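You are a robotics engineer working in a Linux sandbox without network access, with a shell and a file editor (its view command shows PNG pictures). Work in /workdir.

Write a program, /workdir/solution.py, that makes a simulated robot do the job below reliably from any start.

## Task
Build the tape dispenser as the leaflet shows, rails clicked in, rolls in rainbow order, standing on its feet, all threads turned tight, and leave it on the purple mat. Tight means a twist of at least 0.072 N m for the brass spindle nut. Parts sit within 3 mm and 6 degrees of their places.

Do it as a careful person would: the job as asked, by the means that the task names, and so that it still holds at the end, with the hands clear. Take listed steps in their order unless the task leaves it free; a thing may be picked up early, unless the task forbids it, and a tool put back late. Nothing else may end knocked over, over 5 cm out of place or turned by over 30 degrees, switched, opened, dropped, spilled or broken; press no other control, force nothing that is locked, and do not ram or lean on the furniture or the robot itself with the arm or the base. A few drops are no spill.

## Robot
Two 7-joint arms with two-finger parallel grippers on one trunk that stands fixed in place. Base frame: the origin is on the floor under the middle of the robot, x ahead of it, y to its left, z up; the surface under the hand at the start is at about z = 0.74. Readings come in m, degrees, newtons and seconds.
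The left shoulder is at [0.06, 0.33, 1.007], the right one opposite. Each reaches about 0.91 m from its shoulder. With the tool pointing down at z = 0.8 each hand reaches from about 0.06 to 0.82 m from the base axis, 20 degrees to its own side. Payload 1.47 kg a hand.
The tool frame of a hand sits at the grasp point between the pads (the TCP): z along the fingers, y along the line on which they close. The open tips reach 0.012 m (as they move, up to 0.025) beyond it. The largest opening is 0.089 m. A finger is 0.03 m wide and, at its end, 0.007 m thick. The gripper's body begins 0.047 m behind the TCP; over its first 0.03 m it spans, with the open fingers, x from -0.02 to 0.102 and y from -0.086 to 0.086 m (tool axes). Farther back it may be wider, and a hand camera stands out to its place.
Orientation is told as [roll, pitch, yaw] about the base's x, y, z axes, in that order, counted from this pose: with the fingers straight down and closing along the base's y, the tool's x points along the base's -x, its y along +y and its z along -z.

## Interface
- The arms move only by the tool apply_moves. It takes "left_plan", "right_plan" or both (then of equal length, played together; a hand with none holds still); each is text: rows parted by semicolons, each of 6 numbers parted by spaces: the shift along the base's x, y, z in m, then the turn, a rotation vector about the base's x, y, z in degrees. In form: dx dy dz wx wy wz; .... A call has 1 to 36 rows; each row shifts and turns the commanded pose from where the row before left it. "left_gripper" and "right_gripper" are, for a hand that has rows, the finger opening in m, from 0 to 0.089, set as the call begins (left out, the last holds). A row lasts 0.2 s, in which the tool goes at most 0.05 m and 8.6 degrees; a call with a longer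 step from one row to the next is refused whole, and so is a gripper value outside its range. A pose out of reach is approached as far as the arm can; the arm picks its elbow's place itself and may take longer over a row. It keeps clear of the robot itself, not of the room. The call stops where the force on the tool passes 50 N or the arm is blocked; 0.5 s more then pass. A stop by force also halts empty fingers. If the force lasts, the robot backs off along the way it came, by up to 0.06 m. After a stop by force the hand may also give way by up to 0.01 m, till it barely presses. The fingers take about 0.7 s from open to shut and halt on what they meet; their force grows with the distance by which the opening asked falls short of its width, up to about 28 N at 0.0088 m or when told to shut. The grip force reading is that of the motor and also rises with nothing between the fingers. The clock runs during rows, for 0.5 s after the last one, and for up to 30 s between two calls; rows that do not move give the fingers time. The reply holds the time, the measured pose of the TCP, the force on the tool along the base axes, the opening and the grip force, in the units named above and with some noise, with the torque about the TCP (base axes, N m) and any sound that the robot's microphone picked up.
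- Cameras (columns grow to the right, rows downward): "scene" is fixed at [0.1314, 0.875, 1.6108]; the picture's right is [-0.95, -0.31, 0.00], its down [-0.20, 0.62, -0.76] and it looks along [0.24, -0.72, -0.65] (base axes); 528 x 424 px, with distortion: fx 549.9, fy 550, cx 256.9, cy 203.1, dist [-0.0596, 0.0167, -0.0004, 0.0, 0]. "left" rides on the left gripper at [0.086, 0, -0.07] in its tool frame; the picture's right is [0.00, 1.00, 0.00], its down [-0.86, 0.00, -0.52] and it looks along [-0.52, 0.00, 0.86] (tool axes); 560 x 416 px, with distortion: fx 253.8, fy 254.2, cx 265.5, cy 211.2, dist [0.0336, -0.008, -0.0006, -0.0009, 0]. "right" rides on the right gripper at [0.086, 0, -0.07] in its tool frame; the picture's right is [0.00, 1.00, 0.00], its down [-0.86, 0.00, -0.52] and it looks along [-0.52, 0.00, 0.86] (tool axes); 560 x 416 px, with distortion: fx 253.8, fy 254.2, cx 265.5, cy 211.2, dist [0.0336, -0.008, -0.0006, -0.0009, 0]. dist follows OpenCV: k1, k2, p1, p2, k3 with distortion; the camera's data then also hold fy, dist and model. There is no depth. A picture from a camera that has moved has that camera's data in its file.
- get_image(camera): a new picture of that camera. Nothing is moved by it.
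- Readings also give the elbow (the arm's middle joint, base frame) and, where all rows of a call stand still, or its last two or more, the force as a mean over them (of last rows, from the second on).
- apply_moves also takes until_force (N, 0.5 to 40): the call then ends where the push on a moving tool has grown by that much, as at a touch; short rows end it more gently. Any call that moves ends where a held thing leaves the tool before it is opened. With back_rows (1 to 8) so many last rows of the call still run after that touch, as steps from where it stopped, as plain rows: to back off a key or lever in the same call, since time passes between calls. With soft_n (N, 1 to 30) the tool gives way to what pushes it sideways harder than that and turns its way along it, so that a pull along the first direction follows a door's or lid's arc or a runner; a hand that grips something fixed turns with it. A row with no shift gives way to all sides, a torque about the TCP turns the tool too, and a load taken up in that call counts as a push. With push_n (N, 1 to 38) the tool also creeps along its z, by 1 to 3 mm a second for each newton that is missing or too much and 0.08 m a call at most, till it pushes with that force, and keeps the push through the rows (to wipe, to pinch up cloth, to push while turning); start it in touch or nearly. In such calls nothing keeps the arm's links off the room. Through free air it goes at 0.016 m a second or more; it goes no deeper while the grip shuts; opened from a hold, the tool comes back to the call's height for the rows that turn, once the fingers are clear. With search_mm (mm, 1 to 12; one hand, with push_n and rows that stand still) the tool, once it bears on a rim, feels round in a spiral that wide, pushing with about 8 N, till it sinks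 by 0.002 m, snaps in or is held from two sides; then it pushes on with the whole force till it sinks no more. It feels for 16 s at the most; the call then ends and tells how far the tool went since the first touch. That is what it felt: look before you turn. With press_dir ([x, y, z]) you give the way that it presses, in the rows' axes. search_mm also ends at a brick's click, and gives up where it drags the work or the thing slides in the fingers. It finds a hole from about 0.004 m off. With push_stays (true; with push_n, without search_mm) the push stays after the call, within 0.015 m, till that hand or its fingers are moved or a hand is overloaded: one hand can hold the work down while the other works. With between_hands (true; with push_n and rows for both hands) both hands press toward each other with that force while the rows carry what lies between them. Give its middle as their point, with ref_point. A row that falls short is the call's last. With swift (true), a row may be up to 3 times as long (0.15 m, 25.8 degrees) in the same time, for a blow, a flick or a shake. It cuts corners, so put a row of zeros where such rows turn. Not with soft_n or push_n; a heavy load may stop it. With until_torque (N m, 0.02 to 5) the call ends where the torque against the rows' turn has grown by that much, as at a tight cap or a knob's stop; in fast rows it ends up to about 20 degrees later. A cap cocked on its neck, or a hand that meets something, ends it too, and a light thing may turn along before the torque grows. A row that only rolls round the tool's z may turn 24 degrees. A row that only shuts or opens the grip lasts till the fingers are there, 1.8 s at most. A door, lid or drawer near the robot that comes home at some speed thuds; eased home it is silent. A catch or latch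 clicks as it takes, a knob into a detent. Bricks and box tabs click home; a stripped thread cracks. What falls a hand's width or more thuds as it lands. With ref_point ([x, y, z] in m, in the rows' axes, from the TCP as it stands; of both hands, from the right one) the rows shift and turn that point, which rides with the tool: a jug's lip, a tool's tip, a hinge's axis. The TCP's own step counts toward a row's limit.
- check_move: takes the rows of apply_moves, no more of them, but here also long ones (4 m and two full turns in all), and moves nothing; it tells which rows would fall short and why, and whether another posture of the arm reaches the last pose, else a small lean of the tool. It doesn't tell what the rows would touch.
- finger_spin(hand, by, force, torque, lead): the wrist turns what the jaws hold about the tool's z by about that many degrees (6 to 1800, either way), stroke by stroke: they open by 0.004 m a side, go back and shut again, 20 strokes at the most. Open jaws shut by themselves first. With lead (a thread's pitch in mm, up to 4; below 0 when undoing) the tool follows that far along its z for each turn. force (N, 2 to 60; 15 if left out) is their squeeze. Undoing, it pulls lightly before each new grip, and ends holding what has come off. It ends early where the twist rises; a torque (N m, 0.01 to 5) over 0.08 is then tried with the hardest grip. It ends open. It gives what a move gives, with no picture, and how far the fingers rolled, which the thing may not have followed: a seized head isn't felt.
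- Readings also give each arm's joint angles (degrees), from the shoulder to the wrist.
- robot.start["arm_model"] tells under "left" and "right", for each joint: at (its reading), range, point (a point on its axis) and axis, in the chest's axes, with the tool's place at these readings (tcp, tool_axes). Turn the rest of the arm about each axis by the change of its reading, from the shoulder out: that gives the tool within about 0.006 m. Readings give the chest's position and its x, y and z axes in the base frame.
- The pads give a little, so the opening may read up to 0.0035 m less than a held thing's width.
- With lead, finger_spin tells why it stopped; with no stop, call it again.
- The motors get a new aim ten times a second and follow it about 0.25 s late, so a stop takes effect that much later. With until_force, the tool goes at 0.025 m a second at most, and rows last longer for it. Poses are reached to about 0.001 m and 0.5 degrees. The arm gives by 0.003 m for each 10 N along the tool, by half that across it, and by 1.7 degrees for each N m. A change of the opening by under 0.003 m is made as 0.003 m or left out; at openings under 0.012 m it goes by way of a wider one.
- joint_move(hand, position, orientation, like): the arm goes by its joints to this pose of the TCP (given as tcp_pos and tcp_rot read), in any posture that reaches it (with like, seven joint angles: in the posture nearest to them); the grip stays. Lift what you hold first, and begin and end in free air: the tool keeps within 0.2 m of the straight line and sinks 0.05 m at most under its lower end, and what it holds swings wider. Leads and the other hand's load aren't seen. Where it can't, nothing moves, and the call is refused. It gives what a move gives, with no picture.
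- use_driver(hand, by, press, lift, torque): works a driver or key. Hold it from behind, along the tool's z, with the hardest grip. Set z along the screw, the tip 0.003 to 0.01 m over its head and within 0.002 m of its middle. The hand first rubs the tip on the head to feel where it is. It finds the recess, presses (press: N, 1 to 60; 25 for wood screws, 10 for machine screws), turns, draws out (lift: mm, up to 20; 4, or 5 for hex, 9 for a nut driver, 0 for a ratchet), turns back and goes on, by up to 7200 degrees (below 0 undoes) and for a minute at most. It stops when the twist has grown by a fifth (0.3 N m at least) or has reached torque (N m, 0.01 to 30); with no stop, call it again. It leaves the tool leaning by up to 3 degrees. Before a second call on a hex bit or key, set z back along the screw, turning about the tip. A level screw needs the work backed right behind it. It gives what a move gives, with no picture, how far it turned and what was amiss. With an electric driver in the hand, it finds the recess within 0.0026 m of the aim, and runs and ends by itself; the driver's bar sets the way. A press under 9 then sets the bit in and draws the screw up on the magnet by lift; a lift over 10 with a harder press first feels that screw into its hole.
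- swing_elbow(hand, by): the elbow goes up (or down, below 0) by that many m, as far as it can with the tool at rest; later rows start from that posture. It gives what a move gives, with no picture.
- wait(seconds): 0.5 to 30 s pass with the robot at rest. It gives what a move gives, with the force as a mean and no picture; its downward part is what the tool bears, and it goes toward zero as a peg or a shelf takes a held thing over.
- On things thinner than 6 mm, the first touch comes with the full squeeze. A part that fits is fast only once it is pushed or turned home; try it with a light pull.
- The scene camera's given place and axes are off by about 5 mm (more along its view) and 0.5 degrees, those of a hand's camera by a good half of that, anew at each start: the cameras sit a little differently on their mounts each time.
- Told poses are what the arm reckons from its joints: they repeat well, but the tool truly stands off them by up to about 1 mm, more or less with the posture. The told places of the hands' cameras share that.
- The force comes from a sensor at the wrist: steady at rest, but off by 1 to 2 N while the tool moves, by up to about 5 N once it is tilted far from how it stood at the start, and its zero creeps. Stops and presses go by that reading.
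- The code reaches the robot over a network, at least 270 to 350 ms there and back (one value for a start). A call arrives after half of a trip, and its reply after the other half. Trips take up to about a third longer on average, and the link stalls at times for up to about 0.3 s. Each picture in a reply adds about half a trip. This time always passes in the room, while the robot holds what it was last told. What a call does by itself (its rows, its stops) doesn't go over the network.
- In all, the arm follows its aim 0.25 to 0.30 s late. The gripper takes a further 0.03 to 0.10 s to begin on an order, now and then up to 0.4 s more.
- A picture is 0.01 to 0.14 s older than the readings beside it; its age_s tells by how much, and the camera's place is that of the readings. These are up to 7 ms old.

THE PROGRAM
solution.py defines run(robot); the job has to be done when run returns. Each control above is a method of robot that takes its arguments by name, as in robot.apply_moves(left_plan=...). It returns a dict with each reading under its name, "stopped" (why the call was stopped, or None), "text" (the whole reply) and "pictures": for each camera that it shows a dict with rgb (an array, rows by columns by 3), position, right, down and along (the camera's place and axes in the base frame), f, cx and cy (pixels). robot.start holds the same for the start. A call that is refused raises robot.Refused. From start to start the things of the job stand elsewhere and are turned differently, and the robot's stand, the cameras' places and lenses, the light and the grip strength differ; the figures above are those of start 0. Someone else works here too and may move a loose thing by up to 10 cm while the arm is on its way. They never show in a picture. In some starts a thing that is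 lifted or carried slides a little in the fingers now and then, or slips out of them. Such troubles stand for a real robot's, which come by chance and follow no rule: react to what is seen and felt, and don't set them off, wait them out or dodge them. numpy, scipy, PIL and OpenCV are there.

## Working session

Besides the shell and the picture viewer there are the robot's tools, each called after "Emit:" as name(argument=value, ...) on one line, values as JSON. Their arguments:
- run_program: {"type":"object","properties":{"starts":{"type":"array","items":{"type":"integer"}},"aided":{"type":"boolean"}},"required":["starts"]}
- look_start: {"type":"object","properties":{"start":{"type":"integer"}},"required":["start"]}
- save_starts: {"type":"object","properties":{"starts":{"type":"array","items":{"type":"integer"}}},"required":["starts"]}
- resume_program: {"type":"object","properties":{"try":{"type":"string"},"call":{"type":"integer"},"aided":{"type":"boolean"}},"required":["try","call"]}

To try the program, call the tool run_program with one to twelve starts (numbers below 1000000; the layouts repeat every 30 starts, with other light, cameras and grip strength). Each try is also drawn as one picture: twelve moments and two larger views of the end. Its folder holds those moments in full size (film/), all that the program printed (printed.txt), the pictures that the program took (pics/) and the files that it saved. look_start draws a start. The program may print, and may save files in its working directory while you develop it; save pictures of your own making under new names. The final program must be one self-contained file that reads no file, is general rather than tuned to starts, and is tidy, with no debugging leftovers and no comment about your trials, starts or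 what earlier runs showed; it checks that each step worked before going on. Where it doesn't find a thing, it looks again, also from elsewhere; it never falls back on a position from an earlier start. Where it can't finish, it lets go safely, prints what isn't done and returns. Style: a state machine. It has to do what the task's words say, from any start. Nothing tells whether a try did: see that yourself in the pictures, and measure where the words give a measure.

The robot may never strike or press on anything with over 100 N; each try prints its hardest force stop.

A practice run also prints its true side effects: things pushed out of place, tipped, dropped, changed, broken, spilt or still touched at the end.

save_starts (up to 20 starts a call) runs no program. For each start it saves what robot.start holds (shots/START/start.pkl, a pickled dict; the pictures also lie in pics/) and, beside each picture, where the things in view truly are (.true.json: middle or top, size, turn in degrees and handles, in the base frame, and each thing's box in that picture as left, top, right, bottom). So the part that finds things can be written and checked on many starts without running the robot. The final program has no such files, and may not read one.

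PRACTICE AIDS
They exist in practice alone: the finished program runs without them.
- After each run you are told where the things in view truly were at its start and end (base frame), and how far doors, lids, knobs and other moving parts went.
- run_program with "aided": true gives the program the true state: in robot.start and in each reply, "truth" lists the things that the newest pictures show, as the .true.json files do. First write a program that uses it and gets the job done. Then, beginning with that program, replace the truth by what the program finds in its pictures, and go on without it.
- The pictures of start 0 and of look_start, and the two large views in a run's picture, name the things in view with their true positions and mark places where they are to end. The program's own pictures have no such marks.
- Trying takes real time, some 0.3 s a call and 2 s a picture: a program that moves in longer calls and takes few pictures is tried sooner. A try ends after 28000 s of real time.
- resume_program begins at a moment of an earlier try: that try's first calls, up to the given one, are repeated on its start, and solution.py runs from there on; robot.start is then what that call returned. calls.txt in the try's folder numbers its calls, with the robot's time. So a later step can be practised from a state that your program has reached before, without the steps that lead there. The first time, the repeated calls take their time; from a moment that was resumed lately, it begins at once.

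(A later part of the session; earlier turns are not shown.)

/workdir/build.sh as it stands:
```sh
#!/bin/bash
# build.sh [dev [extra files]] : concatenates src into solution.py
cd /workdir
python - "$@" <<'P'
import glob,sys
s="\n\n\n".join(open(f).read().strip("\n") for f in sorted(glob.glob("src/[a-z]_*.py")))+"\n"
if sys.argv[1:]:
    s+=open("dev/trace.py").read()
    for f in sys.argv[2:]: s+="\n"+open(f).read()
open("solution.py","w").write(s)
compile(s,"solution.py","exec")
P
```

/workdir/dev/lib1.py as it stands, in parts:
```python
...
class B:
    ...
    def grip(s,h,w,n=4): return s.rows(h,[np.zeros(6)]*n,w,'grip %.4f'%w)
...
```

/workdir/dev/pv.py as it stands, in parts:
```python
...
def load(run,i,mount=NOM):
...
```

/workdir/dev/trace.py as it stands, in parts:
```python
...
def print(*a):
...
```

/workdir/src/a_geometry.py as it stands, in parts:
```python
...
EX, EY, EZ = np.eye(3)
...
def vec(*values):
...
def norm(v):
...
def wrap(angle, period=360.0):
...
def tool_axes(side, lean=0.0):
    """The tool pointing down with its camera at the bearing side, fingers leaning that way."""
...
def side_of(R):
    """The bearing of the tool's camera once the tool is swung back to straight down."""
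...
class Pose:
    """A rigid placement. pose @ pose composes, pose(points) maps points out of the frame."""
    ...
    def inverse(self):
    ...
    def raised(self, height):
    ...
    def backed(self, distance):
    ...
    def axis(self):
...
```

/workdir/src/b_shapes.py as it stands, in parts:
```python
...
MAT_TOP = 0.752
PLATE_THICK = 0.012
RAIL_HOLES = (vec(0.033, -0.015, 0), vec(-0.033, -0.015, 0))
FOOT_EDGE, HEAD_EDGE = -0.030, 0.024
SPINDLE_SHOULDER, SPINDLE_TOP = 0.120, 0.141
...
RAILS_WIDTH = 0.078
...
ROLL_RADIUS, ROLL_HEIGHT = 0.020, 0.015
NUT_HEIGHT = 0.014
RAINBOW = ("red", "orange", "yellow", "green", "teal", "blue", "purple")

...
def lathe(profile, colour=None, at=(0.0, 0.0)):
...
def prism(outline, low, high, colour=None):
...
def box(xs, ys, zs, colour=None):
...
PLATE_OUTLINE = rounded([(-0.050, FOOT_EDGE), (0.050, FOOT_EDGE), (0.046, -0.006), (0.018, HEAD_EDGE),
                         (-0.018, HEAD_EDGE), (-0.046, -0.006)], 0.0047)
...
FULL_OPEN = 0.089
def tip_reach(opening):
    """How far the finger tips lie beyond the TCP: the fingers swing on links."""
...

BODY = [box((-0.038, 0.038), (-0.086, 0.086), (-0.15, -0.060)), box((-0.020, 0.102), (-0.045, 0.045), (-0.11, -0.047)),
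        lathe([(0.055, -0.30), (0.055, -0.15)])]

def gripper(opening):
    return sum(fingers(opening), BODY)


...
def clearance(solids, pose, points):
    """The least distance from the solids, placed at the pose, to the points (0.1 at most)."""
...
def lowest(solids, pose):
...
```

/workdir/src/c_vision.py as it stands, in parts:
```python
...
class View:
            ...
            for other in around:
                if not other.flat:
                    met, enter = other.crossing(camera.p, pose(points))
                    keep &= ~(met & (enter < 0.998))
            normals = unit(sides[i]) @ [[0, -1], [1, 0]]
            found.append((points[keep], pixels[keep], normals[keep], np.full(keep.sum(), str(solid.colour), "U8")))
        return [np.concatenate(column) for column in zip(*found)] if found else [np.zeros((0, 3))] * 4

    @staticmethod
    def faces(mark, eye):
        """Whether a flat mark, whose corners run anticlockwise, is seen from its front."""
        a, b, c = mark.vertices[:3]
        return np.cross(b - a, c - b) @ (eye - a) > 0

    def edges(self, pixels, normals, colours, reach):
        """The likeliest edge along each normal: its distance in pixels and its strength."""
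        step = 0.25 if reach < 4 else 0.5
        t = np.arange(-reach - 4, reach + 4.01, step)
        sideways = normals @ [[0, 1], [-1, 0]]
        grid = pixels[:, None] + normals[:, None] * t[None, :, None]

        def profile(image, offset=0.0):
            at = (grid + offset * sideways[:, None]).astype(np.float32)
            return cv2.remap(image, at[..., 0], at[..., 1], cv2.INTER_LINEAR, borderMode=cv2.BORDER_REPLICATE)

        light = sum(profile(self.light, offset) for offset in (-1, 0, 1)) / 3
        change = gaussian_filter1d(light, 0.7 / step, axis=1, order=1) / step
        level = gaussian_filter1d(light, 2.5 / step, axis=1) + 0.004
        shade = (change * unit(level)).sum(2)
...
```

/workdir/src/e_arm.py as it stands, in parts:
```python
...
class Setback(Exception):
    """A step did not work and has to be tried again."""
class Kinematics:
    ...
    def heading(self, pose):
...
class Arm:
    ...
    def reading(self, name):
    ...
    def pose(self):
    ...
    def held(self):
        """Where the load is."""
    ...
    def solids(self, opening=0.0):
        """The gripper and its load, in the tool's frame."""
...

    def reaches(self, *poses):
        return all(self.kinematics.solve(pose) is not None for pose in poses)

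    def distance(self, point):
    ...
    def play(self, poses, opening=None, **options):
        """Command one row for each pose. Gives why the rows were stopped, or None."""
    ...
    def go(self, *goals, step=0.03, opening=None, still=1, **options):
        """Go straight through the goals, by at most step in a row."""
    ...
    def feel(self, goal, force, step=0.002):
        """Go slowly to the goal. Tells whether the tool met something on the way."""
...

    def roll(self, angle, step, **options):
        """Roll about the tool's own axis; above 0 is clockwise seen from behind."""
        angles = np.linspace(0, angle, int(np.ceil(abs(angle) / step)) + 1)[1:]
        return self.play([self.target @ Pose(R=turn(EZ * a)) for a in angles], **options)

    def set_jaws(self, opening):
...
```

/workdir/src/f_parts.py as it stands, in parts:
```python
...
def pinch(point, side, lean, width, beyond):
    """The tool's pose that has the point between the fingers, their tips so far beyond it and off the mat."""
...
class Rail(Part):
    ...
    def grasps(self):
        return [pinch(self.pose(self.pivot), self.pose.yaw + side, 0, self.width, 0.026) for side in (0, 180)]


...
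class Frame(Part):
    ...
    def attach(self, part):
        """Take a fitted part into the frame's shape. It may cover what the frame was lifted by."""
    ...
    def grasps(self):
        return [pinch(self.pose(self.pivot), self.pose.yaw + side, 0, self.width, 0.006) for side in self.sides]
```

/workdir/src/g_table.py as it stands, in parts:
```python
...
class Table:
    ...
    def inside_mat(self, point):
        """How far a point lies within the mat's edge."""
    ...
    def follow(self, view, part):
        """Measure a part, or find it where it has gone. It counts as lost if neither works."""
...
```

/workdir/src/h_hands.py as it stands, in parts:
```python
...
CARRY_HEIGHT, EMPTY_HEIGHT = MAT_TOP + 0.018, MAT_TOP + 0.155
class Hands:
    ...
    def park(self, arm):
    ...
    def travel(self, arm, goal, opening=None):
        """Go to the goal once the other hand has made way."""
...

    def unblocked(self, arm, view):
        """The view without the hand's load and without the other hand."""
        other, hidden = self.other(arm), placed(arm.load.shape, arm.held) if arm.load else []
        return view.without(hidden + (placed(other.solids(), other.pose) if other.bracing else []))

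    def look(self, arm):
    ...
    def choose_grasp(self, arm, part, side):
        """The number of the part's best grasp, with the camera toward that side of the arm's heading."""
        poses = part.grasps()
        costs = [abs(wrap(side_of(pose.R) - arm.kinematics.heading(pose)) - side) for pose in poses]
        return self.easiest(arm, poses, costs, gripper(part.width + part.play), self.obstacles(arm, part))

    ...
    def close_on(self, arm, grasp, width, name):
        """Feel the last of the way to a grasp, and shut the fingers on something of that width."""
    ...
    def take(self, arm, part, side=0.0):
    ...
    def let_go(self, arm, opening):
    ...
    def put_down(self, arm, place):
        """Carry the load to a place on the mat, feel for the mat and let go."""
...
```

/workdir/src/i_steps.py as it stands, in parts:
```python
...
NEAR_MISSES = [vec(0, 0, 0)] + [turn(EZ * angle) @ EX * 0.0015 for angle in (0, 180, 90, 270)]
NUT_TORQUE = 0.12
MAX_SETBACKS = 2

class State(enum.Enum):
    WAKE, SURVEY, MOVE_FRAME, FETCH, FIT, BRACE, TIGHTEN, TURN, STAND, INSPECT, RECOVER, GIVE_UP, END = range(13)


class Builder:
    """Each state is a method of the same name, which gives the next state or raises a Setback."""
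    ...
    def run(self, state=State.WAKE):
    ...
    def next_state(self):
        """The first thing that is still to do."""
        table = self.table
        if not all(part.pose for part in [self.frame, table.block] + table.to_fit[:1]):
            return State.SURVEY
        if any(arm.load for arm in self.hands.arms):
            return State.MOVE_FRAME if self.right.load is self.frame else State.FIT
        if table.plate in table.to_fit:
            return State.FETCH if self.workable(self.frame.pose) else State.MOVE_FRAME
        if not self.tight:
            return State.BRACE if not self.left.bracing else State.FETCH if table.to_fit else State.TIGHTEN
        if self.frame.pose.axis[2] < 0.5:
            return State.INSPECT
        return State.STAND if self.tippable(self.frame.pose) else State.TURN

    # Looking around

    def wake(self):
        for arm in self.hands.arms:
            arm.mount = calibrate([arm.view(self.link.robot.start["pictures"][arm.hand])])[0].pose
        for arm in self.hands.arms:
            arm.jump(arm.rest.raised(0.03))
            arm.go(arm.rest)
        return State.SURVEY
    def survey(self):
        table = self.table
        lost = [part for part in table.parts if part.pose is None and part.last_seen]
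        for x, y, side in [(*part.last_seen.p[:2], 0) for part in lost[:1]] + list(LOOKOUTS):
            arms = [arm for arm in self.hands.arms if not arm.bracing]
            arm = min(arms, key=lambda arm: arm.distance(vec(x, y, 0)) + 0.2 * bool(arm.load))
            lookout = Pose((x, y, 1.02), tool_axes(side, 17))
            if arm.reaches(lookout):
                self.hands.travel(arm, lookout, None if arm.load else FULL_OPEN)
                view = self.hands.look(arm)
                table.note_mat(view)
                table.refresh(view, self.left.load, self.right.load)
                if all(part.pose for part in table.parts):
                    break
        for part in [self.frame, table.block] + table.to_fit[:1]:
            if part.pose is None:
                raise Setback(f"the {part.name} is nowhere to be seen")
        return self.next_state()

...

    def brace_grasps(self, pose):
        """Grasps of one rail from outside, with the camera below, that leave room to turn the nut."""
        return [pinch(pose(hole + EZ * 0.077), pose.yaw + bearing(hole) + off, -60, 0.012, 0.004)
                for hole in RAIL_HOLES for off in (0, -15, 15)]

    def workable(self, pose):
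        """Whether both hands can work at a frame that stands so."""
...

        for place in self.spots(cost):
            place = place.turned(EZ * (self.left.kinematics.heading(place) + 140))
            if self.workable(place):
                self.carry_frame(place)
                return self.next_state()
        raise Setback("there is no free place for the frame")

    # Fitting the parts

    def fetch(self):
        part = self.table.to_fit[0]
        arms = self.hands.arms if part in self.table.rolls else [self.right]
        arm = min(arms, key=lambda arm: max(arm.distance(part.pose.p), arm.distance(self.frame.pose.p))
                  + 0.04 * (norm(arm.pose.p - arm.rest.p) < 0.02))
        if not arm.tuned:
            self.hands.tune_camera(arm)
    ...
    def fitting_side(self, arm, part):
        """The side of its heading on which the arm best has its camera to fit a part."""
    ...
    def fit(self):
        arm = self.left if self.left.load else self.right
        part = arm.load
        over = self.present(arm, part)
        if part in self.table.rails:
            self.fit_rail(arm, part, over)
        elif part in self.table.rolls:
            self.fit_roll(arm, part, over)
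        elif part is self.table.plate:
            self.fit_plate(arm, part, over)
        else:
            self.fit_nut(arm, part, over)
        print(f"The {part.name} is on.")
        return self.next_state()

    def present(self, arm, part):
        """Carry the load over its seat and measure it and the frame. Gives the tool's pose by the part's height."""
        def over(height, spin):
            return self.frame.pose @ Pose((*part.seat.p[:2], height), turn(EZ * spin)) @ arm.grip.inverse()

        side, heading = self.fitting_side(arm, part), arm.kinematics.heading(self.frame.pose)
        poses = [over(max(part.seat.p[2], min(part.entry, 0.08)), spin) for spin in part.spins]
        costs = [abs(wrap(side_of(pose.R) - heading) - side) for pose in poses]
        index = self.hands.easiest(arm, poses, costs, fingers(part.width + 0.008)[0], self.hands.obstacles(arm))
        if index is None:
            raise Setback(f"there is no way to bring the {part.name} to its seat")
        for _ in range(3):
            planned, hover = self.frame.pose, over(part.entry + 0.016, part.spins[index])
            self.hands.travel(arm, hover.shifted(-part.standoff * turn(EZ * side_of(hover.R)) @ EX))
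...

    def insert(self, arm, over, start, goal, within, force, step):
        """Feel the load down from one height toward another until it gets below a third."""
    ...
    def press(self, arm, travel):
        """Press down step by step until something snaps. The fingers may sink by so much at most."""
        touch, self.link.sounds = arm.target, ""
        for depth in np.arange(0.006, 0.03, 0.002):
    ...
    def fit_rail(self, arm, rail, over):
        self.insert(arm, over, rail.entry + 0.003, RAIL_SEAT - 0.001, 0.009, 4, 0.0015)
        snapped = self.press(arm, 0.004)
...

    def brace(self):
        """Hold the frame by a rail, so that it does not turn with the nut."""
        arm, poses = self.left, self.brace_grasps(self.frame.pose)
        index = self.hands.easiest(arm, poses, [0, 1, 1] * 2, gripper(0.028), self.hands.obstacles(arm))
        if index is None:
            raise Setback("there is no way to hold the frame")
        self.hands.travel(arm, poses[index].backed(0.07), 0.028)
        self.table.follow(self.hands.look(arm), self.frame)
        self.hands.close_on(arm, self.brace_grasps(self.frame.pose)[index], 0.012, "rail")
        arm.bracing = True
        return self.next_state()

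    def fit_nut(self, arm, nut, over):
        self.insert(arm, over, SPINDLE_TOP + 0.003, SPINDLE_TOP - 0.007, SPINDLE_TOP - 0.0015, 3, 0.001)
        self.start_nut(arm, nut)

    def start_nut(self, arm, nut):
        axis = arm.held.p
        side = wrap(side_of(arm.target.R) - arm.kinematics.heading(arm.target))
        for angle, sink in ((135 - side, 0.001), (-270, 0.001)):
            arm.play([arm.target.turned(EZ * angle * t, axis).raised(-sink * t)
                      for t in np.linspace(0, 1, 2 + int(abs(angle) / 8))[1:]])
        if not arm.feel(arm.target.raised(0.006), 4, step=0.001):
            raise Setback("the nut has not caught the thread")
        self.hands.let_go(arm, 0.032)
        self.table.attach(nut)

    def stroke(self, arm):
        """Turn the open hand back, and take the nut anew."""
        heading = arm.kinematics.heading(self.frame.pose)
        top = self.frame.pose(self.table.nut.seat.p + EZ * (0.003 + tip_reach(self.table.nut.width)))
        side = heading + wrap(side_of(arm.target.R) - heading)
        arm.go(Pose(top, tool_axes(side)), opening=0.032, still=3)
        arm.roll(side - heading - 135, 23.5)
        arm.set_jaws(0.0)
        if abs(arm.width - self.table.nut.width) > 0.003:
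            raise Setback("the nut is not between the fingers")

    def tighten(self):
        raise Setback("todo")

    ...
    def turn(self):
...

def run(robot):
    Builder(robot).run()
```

```bash
cd /workdir
python - <<'E'
import re
s=open('src/b_shapes.py').read()
a=s.index('BODY = ['); b=s.index('def gripper')
s=s[:a]+'''BODY = [box((-0.020, 0.020), (-0.086, 0.086), (-0.11, -0.047)), box((-0.020, 0.102), (-0.045, 0.045), (-0.11, -0.047)),
        box((-0.038, 0.038), (-0.086, 0.086), (-0.15, -0.077)), lathe([(0.055, -0.30), (0.055, -0.15)])]


'''+s[b:]
s=s.replace("NUT_HEIGHT = 0.014\n","NUT_HEIGHT, NUT_PITCH = 0.014, 0.001\n")
open('src/b_shapes.py','w').write(s)

s=open('src/f_parts.py').read()
s=s.replace('''        return [pinch(self.pose(self.pivot), self.pose.yaw + side, 0, self.width, 0.026) for side in (0, 180)]''','''        return [pinch(self.pose(self.pivot), side, 0, self.width, 0.026) for side in range(0, 360, 15)]''')
open('src/f_parts.py','w').write(s)

s=open('src/e_arm.py').read()
s=s.replace('''    def roll(self, angle, step, **options):
        """Roll about the tool's own axis; above 0 is clockwise seen from behind."""
        angles = np.linspace(0, angle, int(np.ceil(abs(angle) / step)) + 1)[1:]
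        return self.play([self.target @ Pose(R=turn(EZ * a)) for a in angles], **options)
''','''    def screw(self, angle, step, sink=0.0, pivot=None, **options):
        """Turn about the plumb line through the pivot, clockwise from above, and sink meanwhile."""
        shares = np.linspace(0, 1, int(np.ceil(abs(angle) / step)) + 1)[1:]
        return self.play([self.target.turned(-EZ * angle * t, pivot).raised(-sink * t) for t in shares], **options)
''')
s=s.replace('''    def reaches(self, *poses):''','''    def side(self, pose):
        """On which side of the arm's heading the camera is at this pose of the tool."""
        return wrap(side_of(pose.R) - self.kinematics.heading(pose))

    def reaches(self, *poses):''')
open('src/e_arm.py','w').write(s)

s=open('src/h_hands.py').read()
s=s.replace("abs(wrap(side_of(pose.R) - arm.kinematics.heading(pose)) - side)","abs(arm.side(pose) - side)")
s=s.replace('''    def unblocked(self''','''    def withdraw(self, arm):
        """Let go of what is not the load, and back out of the work."""
        arm.target, arm.bracing = arm.pose, False
        if not arm.load:
            if arm.reading("grip_force") > 5 and arm.width > 0.002:
                arm.set_jaws(min(arm.width + 0.012, FULL_OPEN))
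            if lowest(arm.solids(), arm.pose) < EMPTY_HEIGHT - 0.01:
                arm.go(arm.target.backed(0.06), step=0.015)

    def unblocked(self''')
open('src/h_hands.py','w').write(s)

s=open('src/i_steps.py').read()
s=s.replace("BRACE, TIGHTEN, TURN, STAND, INSPECT, RECOVER, GIVE_UP, END = range(13)","BRACE, TIGHTEN, STAND, INSPECT, RECOVER, GIVE_UP, END = range(12)")
s=s.replace("MAX_SETBACKS = 2","MAX_SETBACKS = 5")
s=s.replace("NUT_TORQUE = 0.12","NUT_TORQUE = 0.13\nSTROKE = 270")
a=s.index("        if not self.tight:\n"); b=s.index("    # Looking around")
s=s[:a]+'''        if self.frame.pose.axis[2] < 0.5:
            return State.INSPECT
        if not self.left.bracing:
            return State.BRACE
        return State.FETCH if table.to_fit else State.STAND if self.tight else State.TIGHTEN

'''+s[b:]
a=s.index("    def brace_grasps"); b=s.index("    # Fitting the parts")
s=s[:a]+'''    def workable(self, pose, margin=0.0):
        """Whether the right hand can build on a frame that stands so, and the left one can tip it."""
        table, grasp, path = self.table, self.frame.rails_grasp(pose), self.frame.tipping(pose)
        obstacles = table.obstacles(self.frame, *table.to_fit)
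        tools = [grasp.backed(0.08), grasp.backed(0.04), grasp] + [step @ pose.inverse() @ grasp for step in path[6::6]]
        return (0.28 < self.right.distance(pose.p) < 0.65 - margin and self.left.distance(pose.p) < 0.64 - margin
                and min(table.inside_mat(point) for point in path[-1](FOOTPRINT)) > 0.01 + margin
                and min(clearance(ENVELOPE, step, obstacles) for step in path[::6]) > 0.01 + margin
                and min(clearance(gripper(FULL_OPEN), tool, obstacles) for tool in tools) > 0.008 + margin
                and self.left.reaches(*tools))

    def work_place(self):
        """A workable place for the frame: near where it is, in easy reach and with room around it."""
        tree, rated = cKDTree(self.table.obstacles(self.frame)[:, :2]), []
        for x, y in np.mgrid[0.2:0.7:0.01, -0.35:0.35:0.01].reshape(2, -1).T:
            point = vec(x, y, MAT_TOP)
            room, far = tree.query((x, y))[0], np.array([arm.distance(point) for arm in self.hands.arms])
            if room > 0.06 and self.table.inside_mat(point) > 0.06:
                cost = norm(point - self.frame.pose.p) + 10 * np.maximum(np.abs(far - 0.47) - 0.11, 0).sum()
                rated.append((cost + 20 * max(0.11 - room, 0), x, y))
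        for _, x, y in sorted(rated)[:300]:
            place = Pose((x, y, MAT_TOP))
            for off in (20, 5, 35):
                turned = place.turned(EZ * (self.left.kinematics.heading(place) + off))
                if self.workable(turned, 0.015):
                    return turned
        raise Setback("there is no free place for the frame")

    def move_frame(self):
        place = self.work_place()
        if not self.right.load:
            self.hands.take(self.right, self.frame, wrap(self.frame.pose.yaw - place.yaw) / 2)
        self.hands.put_down(self.right, place)
        return self.next_state()

'''+s[b:]
s=s.replace("costs = [abs(wrap(side_of(pose.R) - heading) - side) for pose in poses]","costs = [abs(arm.side(pose) - side) for pose in poses]")
s=s.replace("side, heading = self.fitting_side(arm, part), arm.kinematics.heading(self.frame.pose)","side = self.fitting_side(arm, part)")
s=s.replace("RAIL_SEAT - 0.001, 0.009, 4, 0.0015)","RAIL_SEAT - 0.001, 0.009, 8, 0.0015)")
s=s.replace("touch, self.link.sounds = arm.target, \"\"","touch = arm.target")
s=s.replace("        over = self.present(arm, part)\n","        over, self.link.sounds = self.present(arm, part), \"\"\n")
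a=s.index("    def brace(self)"); b=s.index("def run(robot)")
s=s[:a]+'''    def brace(self):
        """Hold the frame by both rails, so that it does not turn with the nut."""
        arm, frame = self.left, self.frame
        self.hands.travel(arm, frame.rails_grasp(frame.pose).backed(0.08), FULL_OPEN)
        self.table.follow(self.hands.look(arm), frame)
        arm.go(frame.rails_grasp(frame.pose).backed(0.035), step=0.02, still=2)
        self.table.follow(self.hands.look(arm), frame)
        self.hands.close_on(arm, frame.rails_grasp(frame.pose), RAILS_WIDTH, "pair of rails")
        arm.bracing = True
        return self.next_state()

    def fit_nut(self, arm, nut, over):
        self.insert(arm, over, SPINDLE_TOP + 0.003, SPINDLE_TOP - 0.007, SPINDLE_TOP - 0.0015, 3, 0.001)
        arm.screw(arm.side(arm.target) - STROKE / 2, 8, 0.001, arm.held.p)
        arm.screw(STROKE, 8, 0.001, arm.held.p)
        if not arm.feel(arm.target.raised(0.006), 4, step=0.001):
            raise Setback("the nut has not caught the thread")
        self.hands.let_go(arm, 0.032)
        self.table.attach(nut)

    def regrip(self, arm):
        """Turn the open hand back, and take the nut anew."""
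        nut = self.table.nut
        top = self.frame.pose(nut.seat.p + EZ * (0.003 + tip_reach(nut.width)))
        arm.go(Pose(top, tool_axes(side_of(arm.target.R))), opening=0.032, still=3)
        arm.screw(arm.side(arm.target) - STROKE / 2, 23.5)
        arm.set_jaws(0.0)
        if abs(arm.width - nut.width) > 0.003:
            raise Setback("the nut is not between the fingers")

    def tighten(self):
        arm = self.right
        for _ in range(14):
            self.regrip(arm)
            idle = arm.reading("torque")[2]
            if arm.screw(STROKE, 5, NUT_PITCH * STROKE / 360, until_torque=0.06) and self.twist(arm, idle):
                self.tight = True
                self.hands.withdraw(arm)
                print("The nut is tight.")
                return self.next_state()
        raise Setback("the nut does not get tight")

    def twist(self, arm, idle):
        """Turn on by degrees. Tells whether the nut bears the wanted torque at rest."""
        for _ in range(20):
            arm.play([arm.target.turned(-EZ)] * 4)
            if arm.reading("torque")[2] - idle >= NUT_TORQUE:
                return True
        return False

    # Onto its feet

    def stand(self):
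        arm, frame = self.left, self.frame
        self.hands.park(self.right)
        arm.load, arm.grip, arm.bracing, frame.width = frame, arm.pose.inverse() @ frame.pose, False, RAILS_WIDTH
        path = [step @ arm.grip.inverse() for step in frame.tipping(frame.pose)]
        if arm.go(*path, step=0.02):
            raise Setback("the dispenser met something as it was turned")
        arm.feel(path[-1].raised(-0.009), 4, step=0.0015)
        self.hands.let_go(arm, FULL_OPEN)
        self.hands.withdraw(arm)
        return State.INSPECT

    def inspect(self):
        self.hands.look(self.left)
        self.hands.travel(self.left, Pose(self.frame.pose((0, 0, 0.07)) + EZ * 0.17, tool_axes(0)))
        self.hands.look(self.left)
        for arm in self.hands.arms:
            self.hands.park(arm)
        return State.END

    def recover(self):
        for arm in (self.right, self.left):
            self.hands.withdraw(arm)
        return self.next_state()

    def give_up(self):
        return State.END


'''+s[b:]
open('src/i_steps.py','w').write(s)

s=open('src/f_parts.py').read()
s+='''

    @staticmethod
    def rails_grasp(pose):
        """The grasp of both rails from the side that ends on top, with the camera below."""
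        return pinch(pose((0, RAIL_HOLES[0][1], 0.086)), pose.yaw + 90, -67, RAILS_WIDTH, 0.0045)

    @staticmethod
    def tipping(pose):
        """The poses by which it is turned onto its feet on the spot, just above the mat."""
        poses = [pose.turned(pose.R[:, 0] * angle, pose((0, 0, 0.07))) for angle in np.linspace(0, 90, 19)]
        return [step.raised(MAT_TOP + 0.004 - step(FOOTPRINT)[:, 2].min()) for step in poses]
'''
s=s.replace("in self.sides]\n\n\n","in self.sides]\n\n")
open('src/f_parts.py','w').write(s)
s=open('src/b_shapes.py').read()
s=s.replace('''
FULL_OPEN''','''ENVELOPE = [prism(PLATE_OUTLINE, 0, SPINDLE_SHOULDER + PLATE_THICK + NUT_HEIGHT)]
FOOTPRINT = np.array([(x, FOOT_EDGE, z) for x in (-0.05, 0.05) for z in (0, SPINDLE_SHOULDER + PLATE_THICK)])

FULL_OPEN''',1)
open('src/b_shapes.py','w').write(s)
E
ls shots/0 shots/0/pics; python -c "
import json;d=json.load(open('/workdir/shots/1/pics/000_scene.true.json'));print(str(d)[:900])"
```

```text
shots/0:
pics
start.pkl

shots/0/pics:
000_left.json
000_left.png
000_left.true.json
000_right.json
000_right.png
000_right.true.json
000_scene.json
000_scene.png
000_scene.true.json
{'time_s': 0.0, 'things': [{'name': 'purple mat', 'top': [0.419, -0.203, 0.752], 'size': [0.79, 0.36], 'yaw': -90.0}, {'name': 'dispenser frame', 'centre': [0.464, -0.206, 0.822], 'size': [0.054, 0.098, 0.141], 'yaw': -90.0, 'tilt': 0, 'foot_top_z': [0.752, 0.893], 'box': [234, 183, 282, 258]}, {'name': 'red washi roll', 'centre': [0.424, -0.068, 0.759], 'size': [0.04, 0.04, 0.015], 'yaw': 90.0, 'tilt': 0, 'foot_top_z': [0.752, 0.767], 'box': [205, 204, 223, 220]}, {'name': 'orange washi roll', 'centre': [0.509, 0.072, 0.759], 'size': [0.04, 0.04, 0.015], 'yaw': 90.0, 'tilt': 0, 'foot_top_z': [0.752, 0.767], 'box': [220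, 169, 236, 182]}, {'name': 'yellow washi roll', 'centre': [0.424, 0.072, 0.759], 'size': [0.04, 0.04, 0.015], 'yaw': 90.0, 'tilt': 0, 'foot_top_z': [0.752, 0.767], 'box': [187, 175, 204, 189]}, {'name': 'green washi roll', 'centre': [0.509, -0.068, 0.759], 'size': [0.04, 
```

```bash
cd /workdir && cat > dev/plan.py <<'E'
exec(open('/workdir/dev/pv.py').read())
class Fake:
    def __init__(s,st): s.start=st
def world(k):
    st=pickle.load(open(f'/workdir/shots/{k}/start.pkl','rb')); T={}
    for c in('scene','left','right'):
        for t in json.load(open(f'/workdir/shots/{k}/pics/000_{c}.true.json'))['things']: T.setdefault(t['name'],t)
    b=Builder(Fake(st)); t=b.table; m=T['purple mat']; M=Pose(m['top'],turn(EZ*(m['yaw']+90)))
    t.mat=M([(x,y,0) for x,y in((-.18,-.395),(.18,-.395),(.18,.395),(-.18,.395))])[:,:2].astype(np.float32)
    def at(name,off=0,rel=None):
        if name not in T: return M@Pose(rel)
        e=T[name]; P=Pose((*e['centre'][:2],MAT_TOP),turn(EZ*(e['yaw']+90))); return P@Pose((0,off,0))
    t.frame.pose=at('dispenser frame',0.003); t.plate.pose=at('end plate',0.003,(0,-0.18,0)); t.nut.pose=at('brass spindle nut',0,(0.007,-0.3,0))
    for r in t.rolls: r.pose=at(r.colour+' washi roll')
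    t.spare.pose=at('black washi roll'); t.place(t.block,M@Pose((0.118,-0.25,0)))
    return b
if __name__=='__main__':
  for k in range(30):
    b=world(k); t=b.table; f0=t.frame.pose; t0=time.time(); out=[]
    w=b.workable(f0)
    try:
        if not w:
            pl=b.work_place()
            if b.hands.choose_grasp(b.right,t.frame,0) is None: out.append('NOFRAME')
            t.frame.pose=pl
    except Setback as e: print(k,f0.p,e); continue
    pl=t.frame.pose; dt=time.time()-t0
    for p in list(t.to_fit):
        arms=b.hands.arms if p in t.rolls else [b.right]
        arm=min(arms,key=lambda a:max(a.distance(p.pose.p),a.distance(pl.p)))
        if b.hands.choose_grasp(arm,p,b.fitting_side(arm,p)) is None: out.append('NO %s %s %.3f'%(p.name,arm.hand,arm.distance(p.pose.p)))
        t.racked.pop(p,None); t.attach(p)
    print(k,f0.p[:2].round(2),w,pl.p[:2].round(2),'yaw %.0f off %.0f'%(pl.yaw,pl.yaw-b.left.kinematics.heading(pl)),'L %.2f R %.2f'%(b.left.distance(pl.p),b.right.distance(pl.p)),'%.1fs'%dt,out)
E
python dev/plan.py
```

```text
0 [ 0.43 -0.18] False [ 0.38 -0.17] yaw -37 off 20 L 0.59 R 0.36 0.2s []
1 [ 0.46 -0.2 ] False [ 0.35 -0.17] yaw -40 off 20 L 0.58 R 0.33 0.1s []
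2 [ 0.54 -0.09] False [ 0.47 -0.08] yaw -25 off 20 L 0.58 R 0.48 0.1s []
3 [ 0.56 -0.14] False [ 0.43 -0.11] yaw -30 off 20 L 0.57 R 0.43 0.1s []
4 [ 0.45 -0.01] True [ 0.45 -0.01] yaw 0 off 41 L 0.52 R 0.50 0.0s []
5 [ 0.44 -0.04] True [ 0.44 -0.04] yaw -3 off 41 L 0.53 R 0.48 0.0s []
6 [ 0.48 -0.11] True [ 0.48 -0.11] yaw -2 off 44 L 0.61 R 0.48 0.0s []
7 [ 0.52 -0.1 ] False [ 0.45 -0.09] yaw -27 off 20 L 0.57 R 0.46 0.2s []
8 [0.6 0. ] False [0.53 0.  ] yaw -15 off 20 L 0.57 R 0.57 0.2s []
9 [ 0.48 -0.03] True [ 0.48 -0.03] yaw -1 off 40 L 0.56 R 0.52 0.0s []
10 [ 0.45 -0.24] False [ 0.32 -0.2 ] yaw -29 off 35 L 0.59 R 0.29 0.2s []
11 [ 0.62 -0.15] False [ 0.48 -0.11] yaw -11 off 35 L 0.61 R 0.47 0.2s []
12 [ 0.61 -0.09] False [ 0.49 -0.06] yaw -22 off 20 L 0.58 R 0.51 0.1s []
13 [ 0.59 -0.15] False [ 0.45 -0.1 ] yaw -13 off 35 L 0.58 R 0.45 0.1s []
14 [ 0.56 -0.09] False [ 0.47 -0.08] yaw -25 off 20 L 0.58 R 0.48 0.1s []
15 [ 0.57 -0.24] False [0.43 0.  ] yaw -7 off 35 L 0.50 R 0.50 0.2s []
16 [ 0.52 -0.13] False [ 0.42 -0.12] yaw -31 off 20 L 0.58 R 0.42 0.1s []
17 [ 0.5  -0.15] False [ 0.4  -0.13] yaw -34 off 20 L 0.57 R 0.39 0.1s []
18 [ 0.59 -0.19] False [ 0.46 -0.14] yaw -15 off 35 L 0.62 R 0.44 0.2s []
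19 [ 0.5  -0.18] False [ 0.38 -0.16] yaw -37 off 20 L 0.59 R 0.36 0.1s []
20 [ 0.48 -0.06] True [ 0.48 -0.06] yaw 2 off 45 L 0.57 R 0.50 0.0s []
21 [ 0.55 -0.14] False [ 0.43 -0.11] yaw -30 off 20 L 0.57 R 0.43 0.1s []
22 [ 0.6 -0.2] False [ 0.46 -0.03] yaw -7 off 35 L 0.54 R 0.50 0.2s []
23 [ 0.54 -0.12] False [ 0.43 -0.11] yaw -30 off 20 L 0.58 R 0.43 0.1s []
24 [ 0.54 -0.08] False [ 0.47 -0.08] yaw -25 off 20 L 0.58 R 0.48 0.1s []
25 [ 0.5  -0.08] True [ 0.5  -0.08] yaw 3 off 46 L 0.60 R 0.51 0.0s []
26 [ 0.53 -0.13] False [ 0.42 -0.12] yaw -31 off 20 L 0.58 R 0.42 0.1s []
27 [ 0.52 -0.15] False [ 0.41 -0.13] yaw -33 off 20 L 0.58 R 0.40 0.1s []
28 [ 0.58 -0.07] False [ 0.49 -0.06] yaw -22 off 20 L 0.58 R 0.51 0.1s []
29 [ 0.61 -0.09] False [ 0.49 -0.05] yaw -21 off 20 L 0.57 R 0.51 0.1s []
```

```bash
cd /workdir && ./build.sh dev
```

```text
(no output)
```

Emit:
run_program(starts=[1,6,11,15], aided=true)

```text
start 1: the program ran to its end; ended at 72 s after 38 calls; force stops 0; side effects: none; picture: runs/018_start1/film.png
truly, at the start (base frame, m): purple mat top [0.419, -0.203, 0.752], turned -90.0 degrees; dispenser frame middle [0.464, -0.206, 0.822], turned -90.0 degrees; red washi roll middle [0.424, -0.068, 0.759], turned 90.0 degrees; orange washi roll middle [0.509, 0.072, 0.759], turned 90.0 degrees; yellow washi roll middle [0.424, 0.072, 0.759], turned 90.0 degrees; green washi roll middle [0.509, -0.068, 0.759], turned 90.0 degrees; teal washi roll middle [0.509, 0.002, 0.759], turned 90.0 degrees; blue washi roll middle [0.423, 0.142, 0.759], turned 90.0 degrees; purple washi roll middle [0.508, 0.142, 0.759], turned 90.0 degrees; end plate middle [0.415, -0.386, 0.758], turned -90.0 degrees; tape rail middle [0.535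, -0.425, 0.819], turned 90.0 degrees; tape rail middle [0.535, -0.481, 0.819], turned 90.0 degrees; brass spindle nut middle [0.425, -0.503, 0.759], turned 90.0 degrees; purple project board middle [0.419, -0.203, 0.764], turned -90.0 degrees; black washi roll middle [0.424, 0.002, 0.759], turned 90.0 degrees; dispenser leaflet middle [0.757, -0.121, 0.873], turned -90.0 degrees
truly, at the end (base frame, m): purple mat top [0.419, -0.203, 0.752], turned -90.0 degrees; dispenser frame middle [0.464, -0.206, 0.822], turned -90.0 degrees; red washi roll middle [0.424, -0.068, 0.759], turned 90.0 degrees; orange washi roll middle [0.509, 0.072, 0.759], turned 90.0 degrees; yellow washi roll middle [0.424, 0.072, 0.759], turned 90.0 degrees; green washi roll middle [0.509, -0.068, 0.759], turned 90.0 degrees; teal washi roll middle [0.509, 0.002, 0.759], turned 90.0 degrees; blue washi roll middle [0.423, 0.142, 0.759], turned 90.0 degrees; purple washi roll middle [0.508, 0.142, 0.759], turned 90.0 degrees; end plate middle [0.415, -0.386, 0.758], turned -90.0 degrees; tape rail middle [0.535, -0.425, 0.819], turned 90.0 degrees; tape rail middle [0.535, -0.481, 0.819], turned 90.0 degrees; brass spindle nut middle [0.425, -0.503, 0.759], turned 90.0 degrees; purple project board middle [0.419, -0.203, 0.764], turned -90.0 degrees; black washi roll middle [0.424, 0.002, 0.759], turned 90.0 degrees; dispenser leaflet middle [0.757, -0.121, 0.873], turned -90.0 degrees
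14 Setback: the frame is not between the fingers.
20 Setback: the frame is not between the fingers.
26 Setback: the frame is not between the fingers.
32 Setback: the frame is not between the fingers.
38 Setback: the frame is not between the fingers.

start 6: the program ran to its end; ended at 622 s after 276 calls; force stops 0; side effects: none; picture: runs/018_start6/film.png
truly, at the start (base frame, m): purple mat top [0.438, -0.104, 0.752], turned -92.0 degrees; dispenser frame middle [0.483, -0.109, 0.822], turned -92.0 degrees; red washi roll middle [0.448, 0.031, 0.759], turned 88.0 degrees; orange washi roll middle [0.539, 0.167, 0.759], turned 88.0 degrees; yellow washi roll middle [0.454, 0.171, 0.759], turned 88.0 degrees; green washi roll middle [0.533, 0.027, 0.759], turned 88.0 degrees; teal washi roll middle [0.536, 0.097, 0.759], turned 88.0 degrees; blue washi roll middle [0.457, 0.24, 0.759], turned 88.0 degrees; purple washi roll middle [0.542, 0.237, 0.759], turned 88.0 degrees; end plate middle [0.426, -0.287, 0.758], turned -92.0 degrees; tape rail middle [0.544, -0.33, 0.819], turned 88.0 degrees; tape rail middle [0.542, -0.386, 0.819], turned 88.0 degrees; brass spindle nut middle [0.431, -0.404, 0.759], turned 88.0 degrees; black washi roll middle [0.451, 0.101, 0.759], turned 88.0 degrees; purple project board middle [0.438, -0.104, 0.764], turned -92.0 degrees
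truly, at the end (base frame, m): purple mat top [0.438, -0.104, 0.752], turned -92.0 degrees; dispenser frame middle [0.482, -0.108, 0.779], turned 53.0 degrees; red washi roll middle [0.484, -0.057, 0.781], turned -4.0 degrees; orange washi roll middle [0.483, -0.072, 0.781], turned -3.0 degrees; yellow washi roll middle [0.483, -0.087, 0.781], turned -3.0 degrees; green washi roll middle [0.482, -0.102, 0.781], turned -3.0 degrees; teal washi roll middle [0.481, -0.117, 0.781], turned -3.0 degrees; blue washi roll middle [0.481, -0.132, 0.78], turned -3.0 degrees; purple washi roll middle [0.48, -0.147, 0.78], turned -3.0 degrees; end plate middle [0.479, -0.163, 0.779], turned 95.0 degrees; tape rail middle [0.515, -0.106, 0.767], turned 178.0 degrees; tape rail middle [0.449, -0.103, 0.767], turned 178.0 degrees; brass spindle nut middle [0.479, -0.176, 0.781], turned 178.0 degrees; letter b peg middle [0.578, -0.663, 0.764], turned -180.0 degrees; letter e peg middle [0.62, -0.642, 0.764], turned 0.0 degrees; letter v peg middle [0.62, -0.684, 0.764], turned 0.0 degrees
30 The first rail is on.
46 The second rail is on.
64 The red roll is on.
86 The orange roll is on.
102 The yellow roll is on.
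118 The green roll is on.
134 The teal roll is on.
152 The blue roll is on.
169 The purple roll is on.
193 The end plate is on.
218 The nut is on.
261 The nut is tight.
268 Setback: the left hand did not get through.
271 Setback: the left hand did not get through.

start 11: the program ran to its end; ended at 269 s after 131 calls; force stops 0; side effects: none; picture: runs/018_start11/film.png
truly, at the start (base frame, m): purple mat top [0.57, -0.153, 0.752], turned -90.0 degrees; dispenser frame middle [0.615, -0.156, 0.822], turned -90.0 degrees; red washi roll middle [0.574, -0.018, 0.759], turned 90.0 degrees; orange washi roll middle [0.658, 0.122, 0.759], turned 90.0 degrees; yellow washi roll middle [0.573, 0.122, 0.759], turned 90.0 degrees; green washi roll middle [0.659, -0.018, 0.759], turned 90.0 degrees; teal washi roll middle [0.659, 0.052, 0.759], turned 90.0 degrees; blue washi roll middle [0.573, 0.192, 0.759], turned 90.0 degrees; purple washi roll middle [0.658, 0.192, 0.759], turned 90.0 degrees; end plate middle [0.566, -0.336, 0.758], turned -90.0 degrees; tape rail middle [0.686, -0.375, 0.819], turned 90.0 degrees; tape rail middle [0.686, -0.431, 0.819], turned 90.0 degrees; brass spindle nut middle [0.576, -0.453, 0.759], turned 90.0 degrees; purple project board middle [0.57, -0.153, 0.764], turned -90.0 degrees; black washi roll middle [0.574, 0.052, 0.759], turned 90.0 degrees
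truly, at the end (base frame, m): purple mat top [0.57, -0.153, 0.752], turned -90.0 degrees; dispenser frame middle [0.47, -0.093, 0.822], turned -100.0 degrees; red washi roll middle [0.47, -0.09, 0.771], turned 126.0 degrees; orange washi roll middle [0.47, -0.09, 0.786], turned 47.0 degrees; yellow washi roll middle [0.472, -0.091, 0.801], turned 57.0 degrees; green washi roll middle [0.659, -0.018, 0.759], turned 90.0 degrees; teal washi roll middle [0.659, 0.052, 0.759], turned 90.0 degrees; blue washi roll middle [0.573, 0.192, 0.759], turned 90.0 degrees; purple washi roll middle [0.658, 0.192, 0.759], turned 90.0 degrees; end plate middle [0.566, -0.336, 0.758], turned -90.0 degrees; tape rail middle [0.501, -0.11, 0.819], turned 130.0 degrees; tape rail middle [0.436, -0.099, 0.819], turned 130.0 degrees; brass spindle nut middle [0.576, -0.453, 0.759], turned 90.0 degrees; purple project board middle [0.57, -0.153, 0.764], turned -90.0 degrees; black washi roll middle [0.574, 0.052, 0.759], turned 90.0 degrees; dispenser leaflet middle [0.879, -0.079, 0.873], turned -91.0 degrees
58 The first rail is on.
74 The second rail is on.
92 The red roll is on.
115 The orange roll is on.
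131 The yellow roll is on.
131 Setback: there is no way to take hold of the green roll.
131 Setback: there is no way to take hold of the green roll.
131 Setback: there is no way to take hold of the green roll.
131 Setback: there is no way to take hold of the green roll.
131 Setback: there is no way to take hold of the green roll.

start 15: the program ran to its end; ended at 755 s after 324 calls; force stops 0; side effects: none; picture: runs/018_start15/film.png
truly, at the start (base frame, m): purple mat top [0.527, -0.24, 0.752], turned -90.0 degrees; dispenser frame middle [0.572, -0.243, 0.822], turned -90.0 degrees; red washi roll middle [0.533, -0.105, 0.759], turned 90.0 degrees; orange washi roll middle [0.618, 0.035, 0.759], turned 90.0 degrees; yellow washi roll middle [0.533, 0.035, 0.759], turned 90.0 degrees; green washi roll middle [0.618, -0.105, 0.759], turned 90.0 degrees; teal washi roll middle [0.618, -0.035, 0.759], turned 90.0 degrees; blue washi roll middle [0.533, 0.105, 0.759], turned 90.0 degrees; purple washi roll middle [0.618, 0.105, 0.759], turned 90.0 degrees; end plate middle [0.521, -0.423, 0.758], turned -90.0 degrees; tape rail middle [0.641, -0.462, 0.819], turned 90.0 degrees; tape rail middle [0.641, -0.518, 0.819], turned 90.0 degrees; brass spindle nut middle [0.531, -0.54, 0.759], turned 90.0 degrees; purple project board middle [0.527, -0.24, 0.764], turned -90.0 degrees; black washi roll middle [0.533, -0.035, 0.759], turned 90.0 degrees; letter b peg middle [0.628, -0.763, 0.764], turned -180.0 degrees
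truly, at the end (base frame, m): purple mat top [0.527, -0.24, 0.752], turned -90.0 degrees; dispenser frame middle [0.399, -0.142, 0.779], turned 7.0 degrees; red washi roll middle [0.429, -0.101, 0.781], turned 146.0 degrees; orange washi roll middle [0.42, -0.113, 0.781], turned 146.0 degrees; yellow washi roll middle [0.411, -0.125, 0.781], turned 146.0 degrees; green washi roll middle [0.403, -0.137, 0.781], turned 146.0 degrees; teal washi roll middle [0.394, -0.15, 0.781], turned 146.0 degrees; blue washi roll middle [0.386, -0.162, 0.781], turned -38.0 degrees; purple washi roll middle [0.377, -0.175, 0.78], turned -43.0 degrees; end plate middle [0.368, -0.188, 0.779], turned 64.0 degrees; tape rail middle [0.429, -0.158, 0.767], turned 145.0 degrees; tape rail middle [0.374, -0.121, 0.767], turned 145.0 degrees; brass spindle nut middle [0.361, -0.198, 0.782], turned 145.0 degrees; purple project board middle [0.527, -0.24, 0.764], turned -90.0 degrees
57 The first rail is on.
72 The second rail is on.
93 The red roll is on.
109 The orange roll is on.
125 The yellow roll is on.
141 The green roll is on.
159 The teal roll is on.
181 The blue roll is on.
197 The purple roll is on.
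216 The end plate is on.
233 Setback: the nut slipped out of the fingers.
270 The nut is on.
315 The nut is tight.
```

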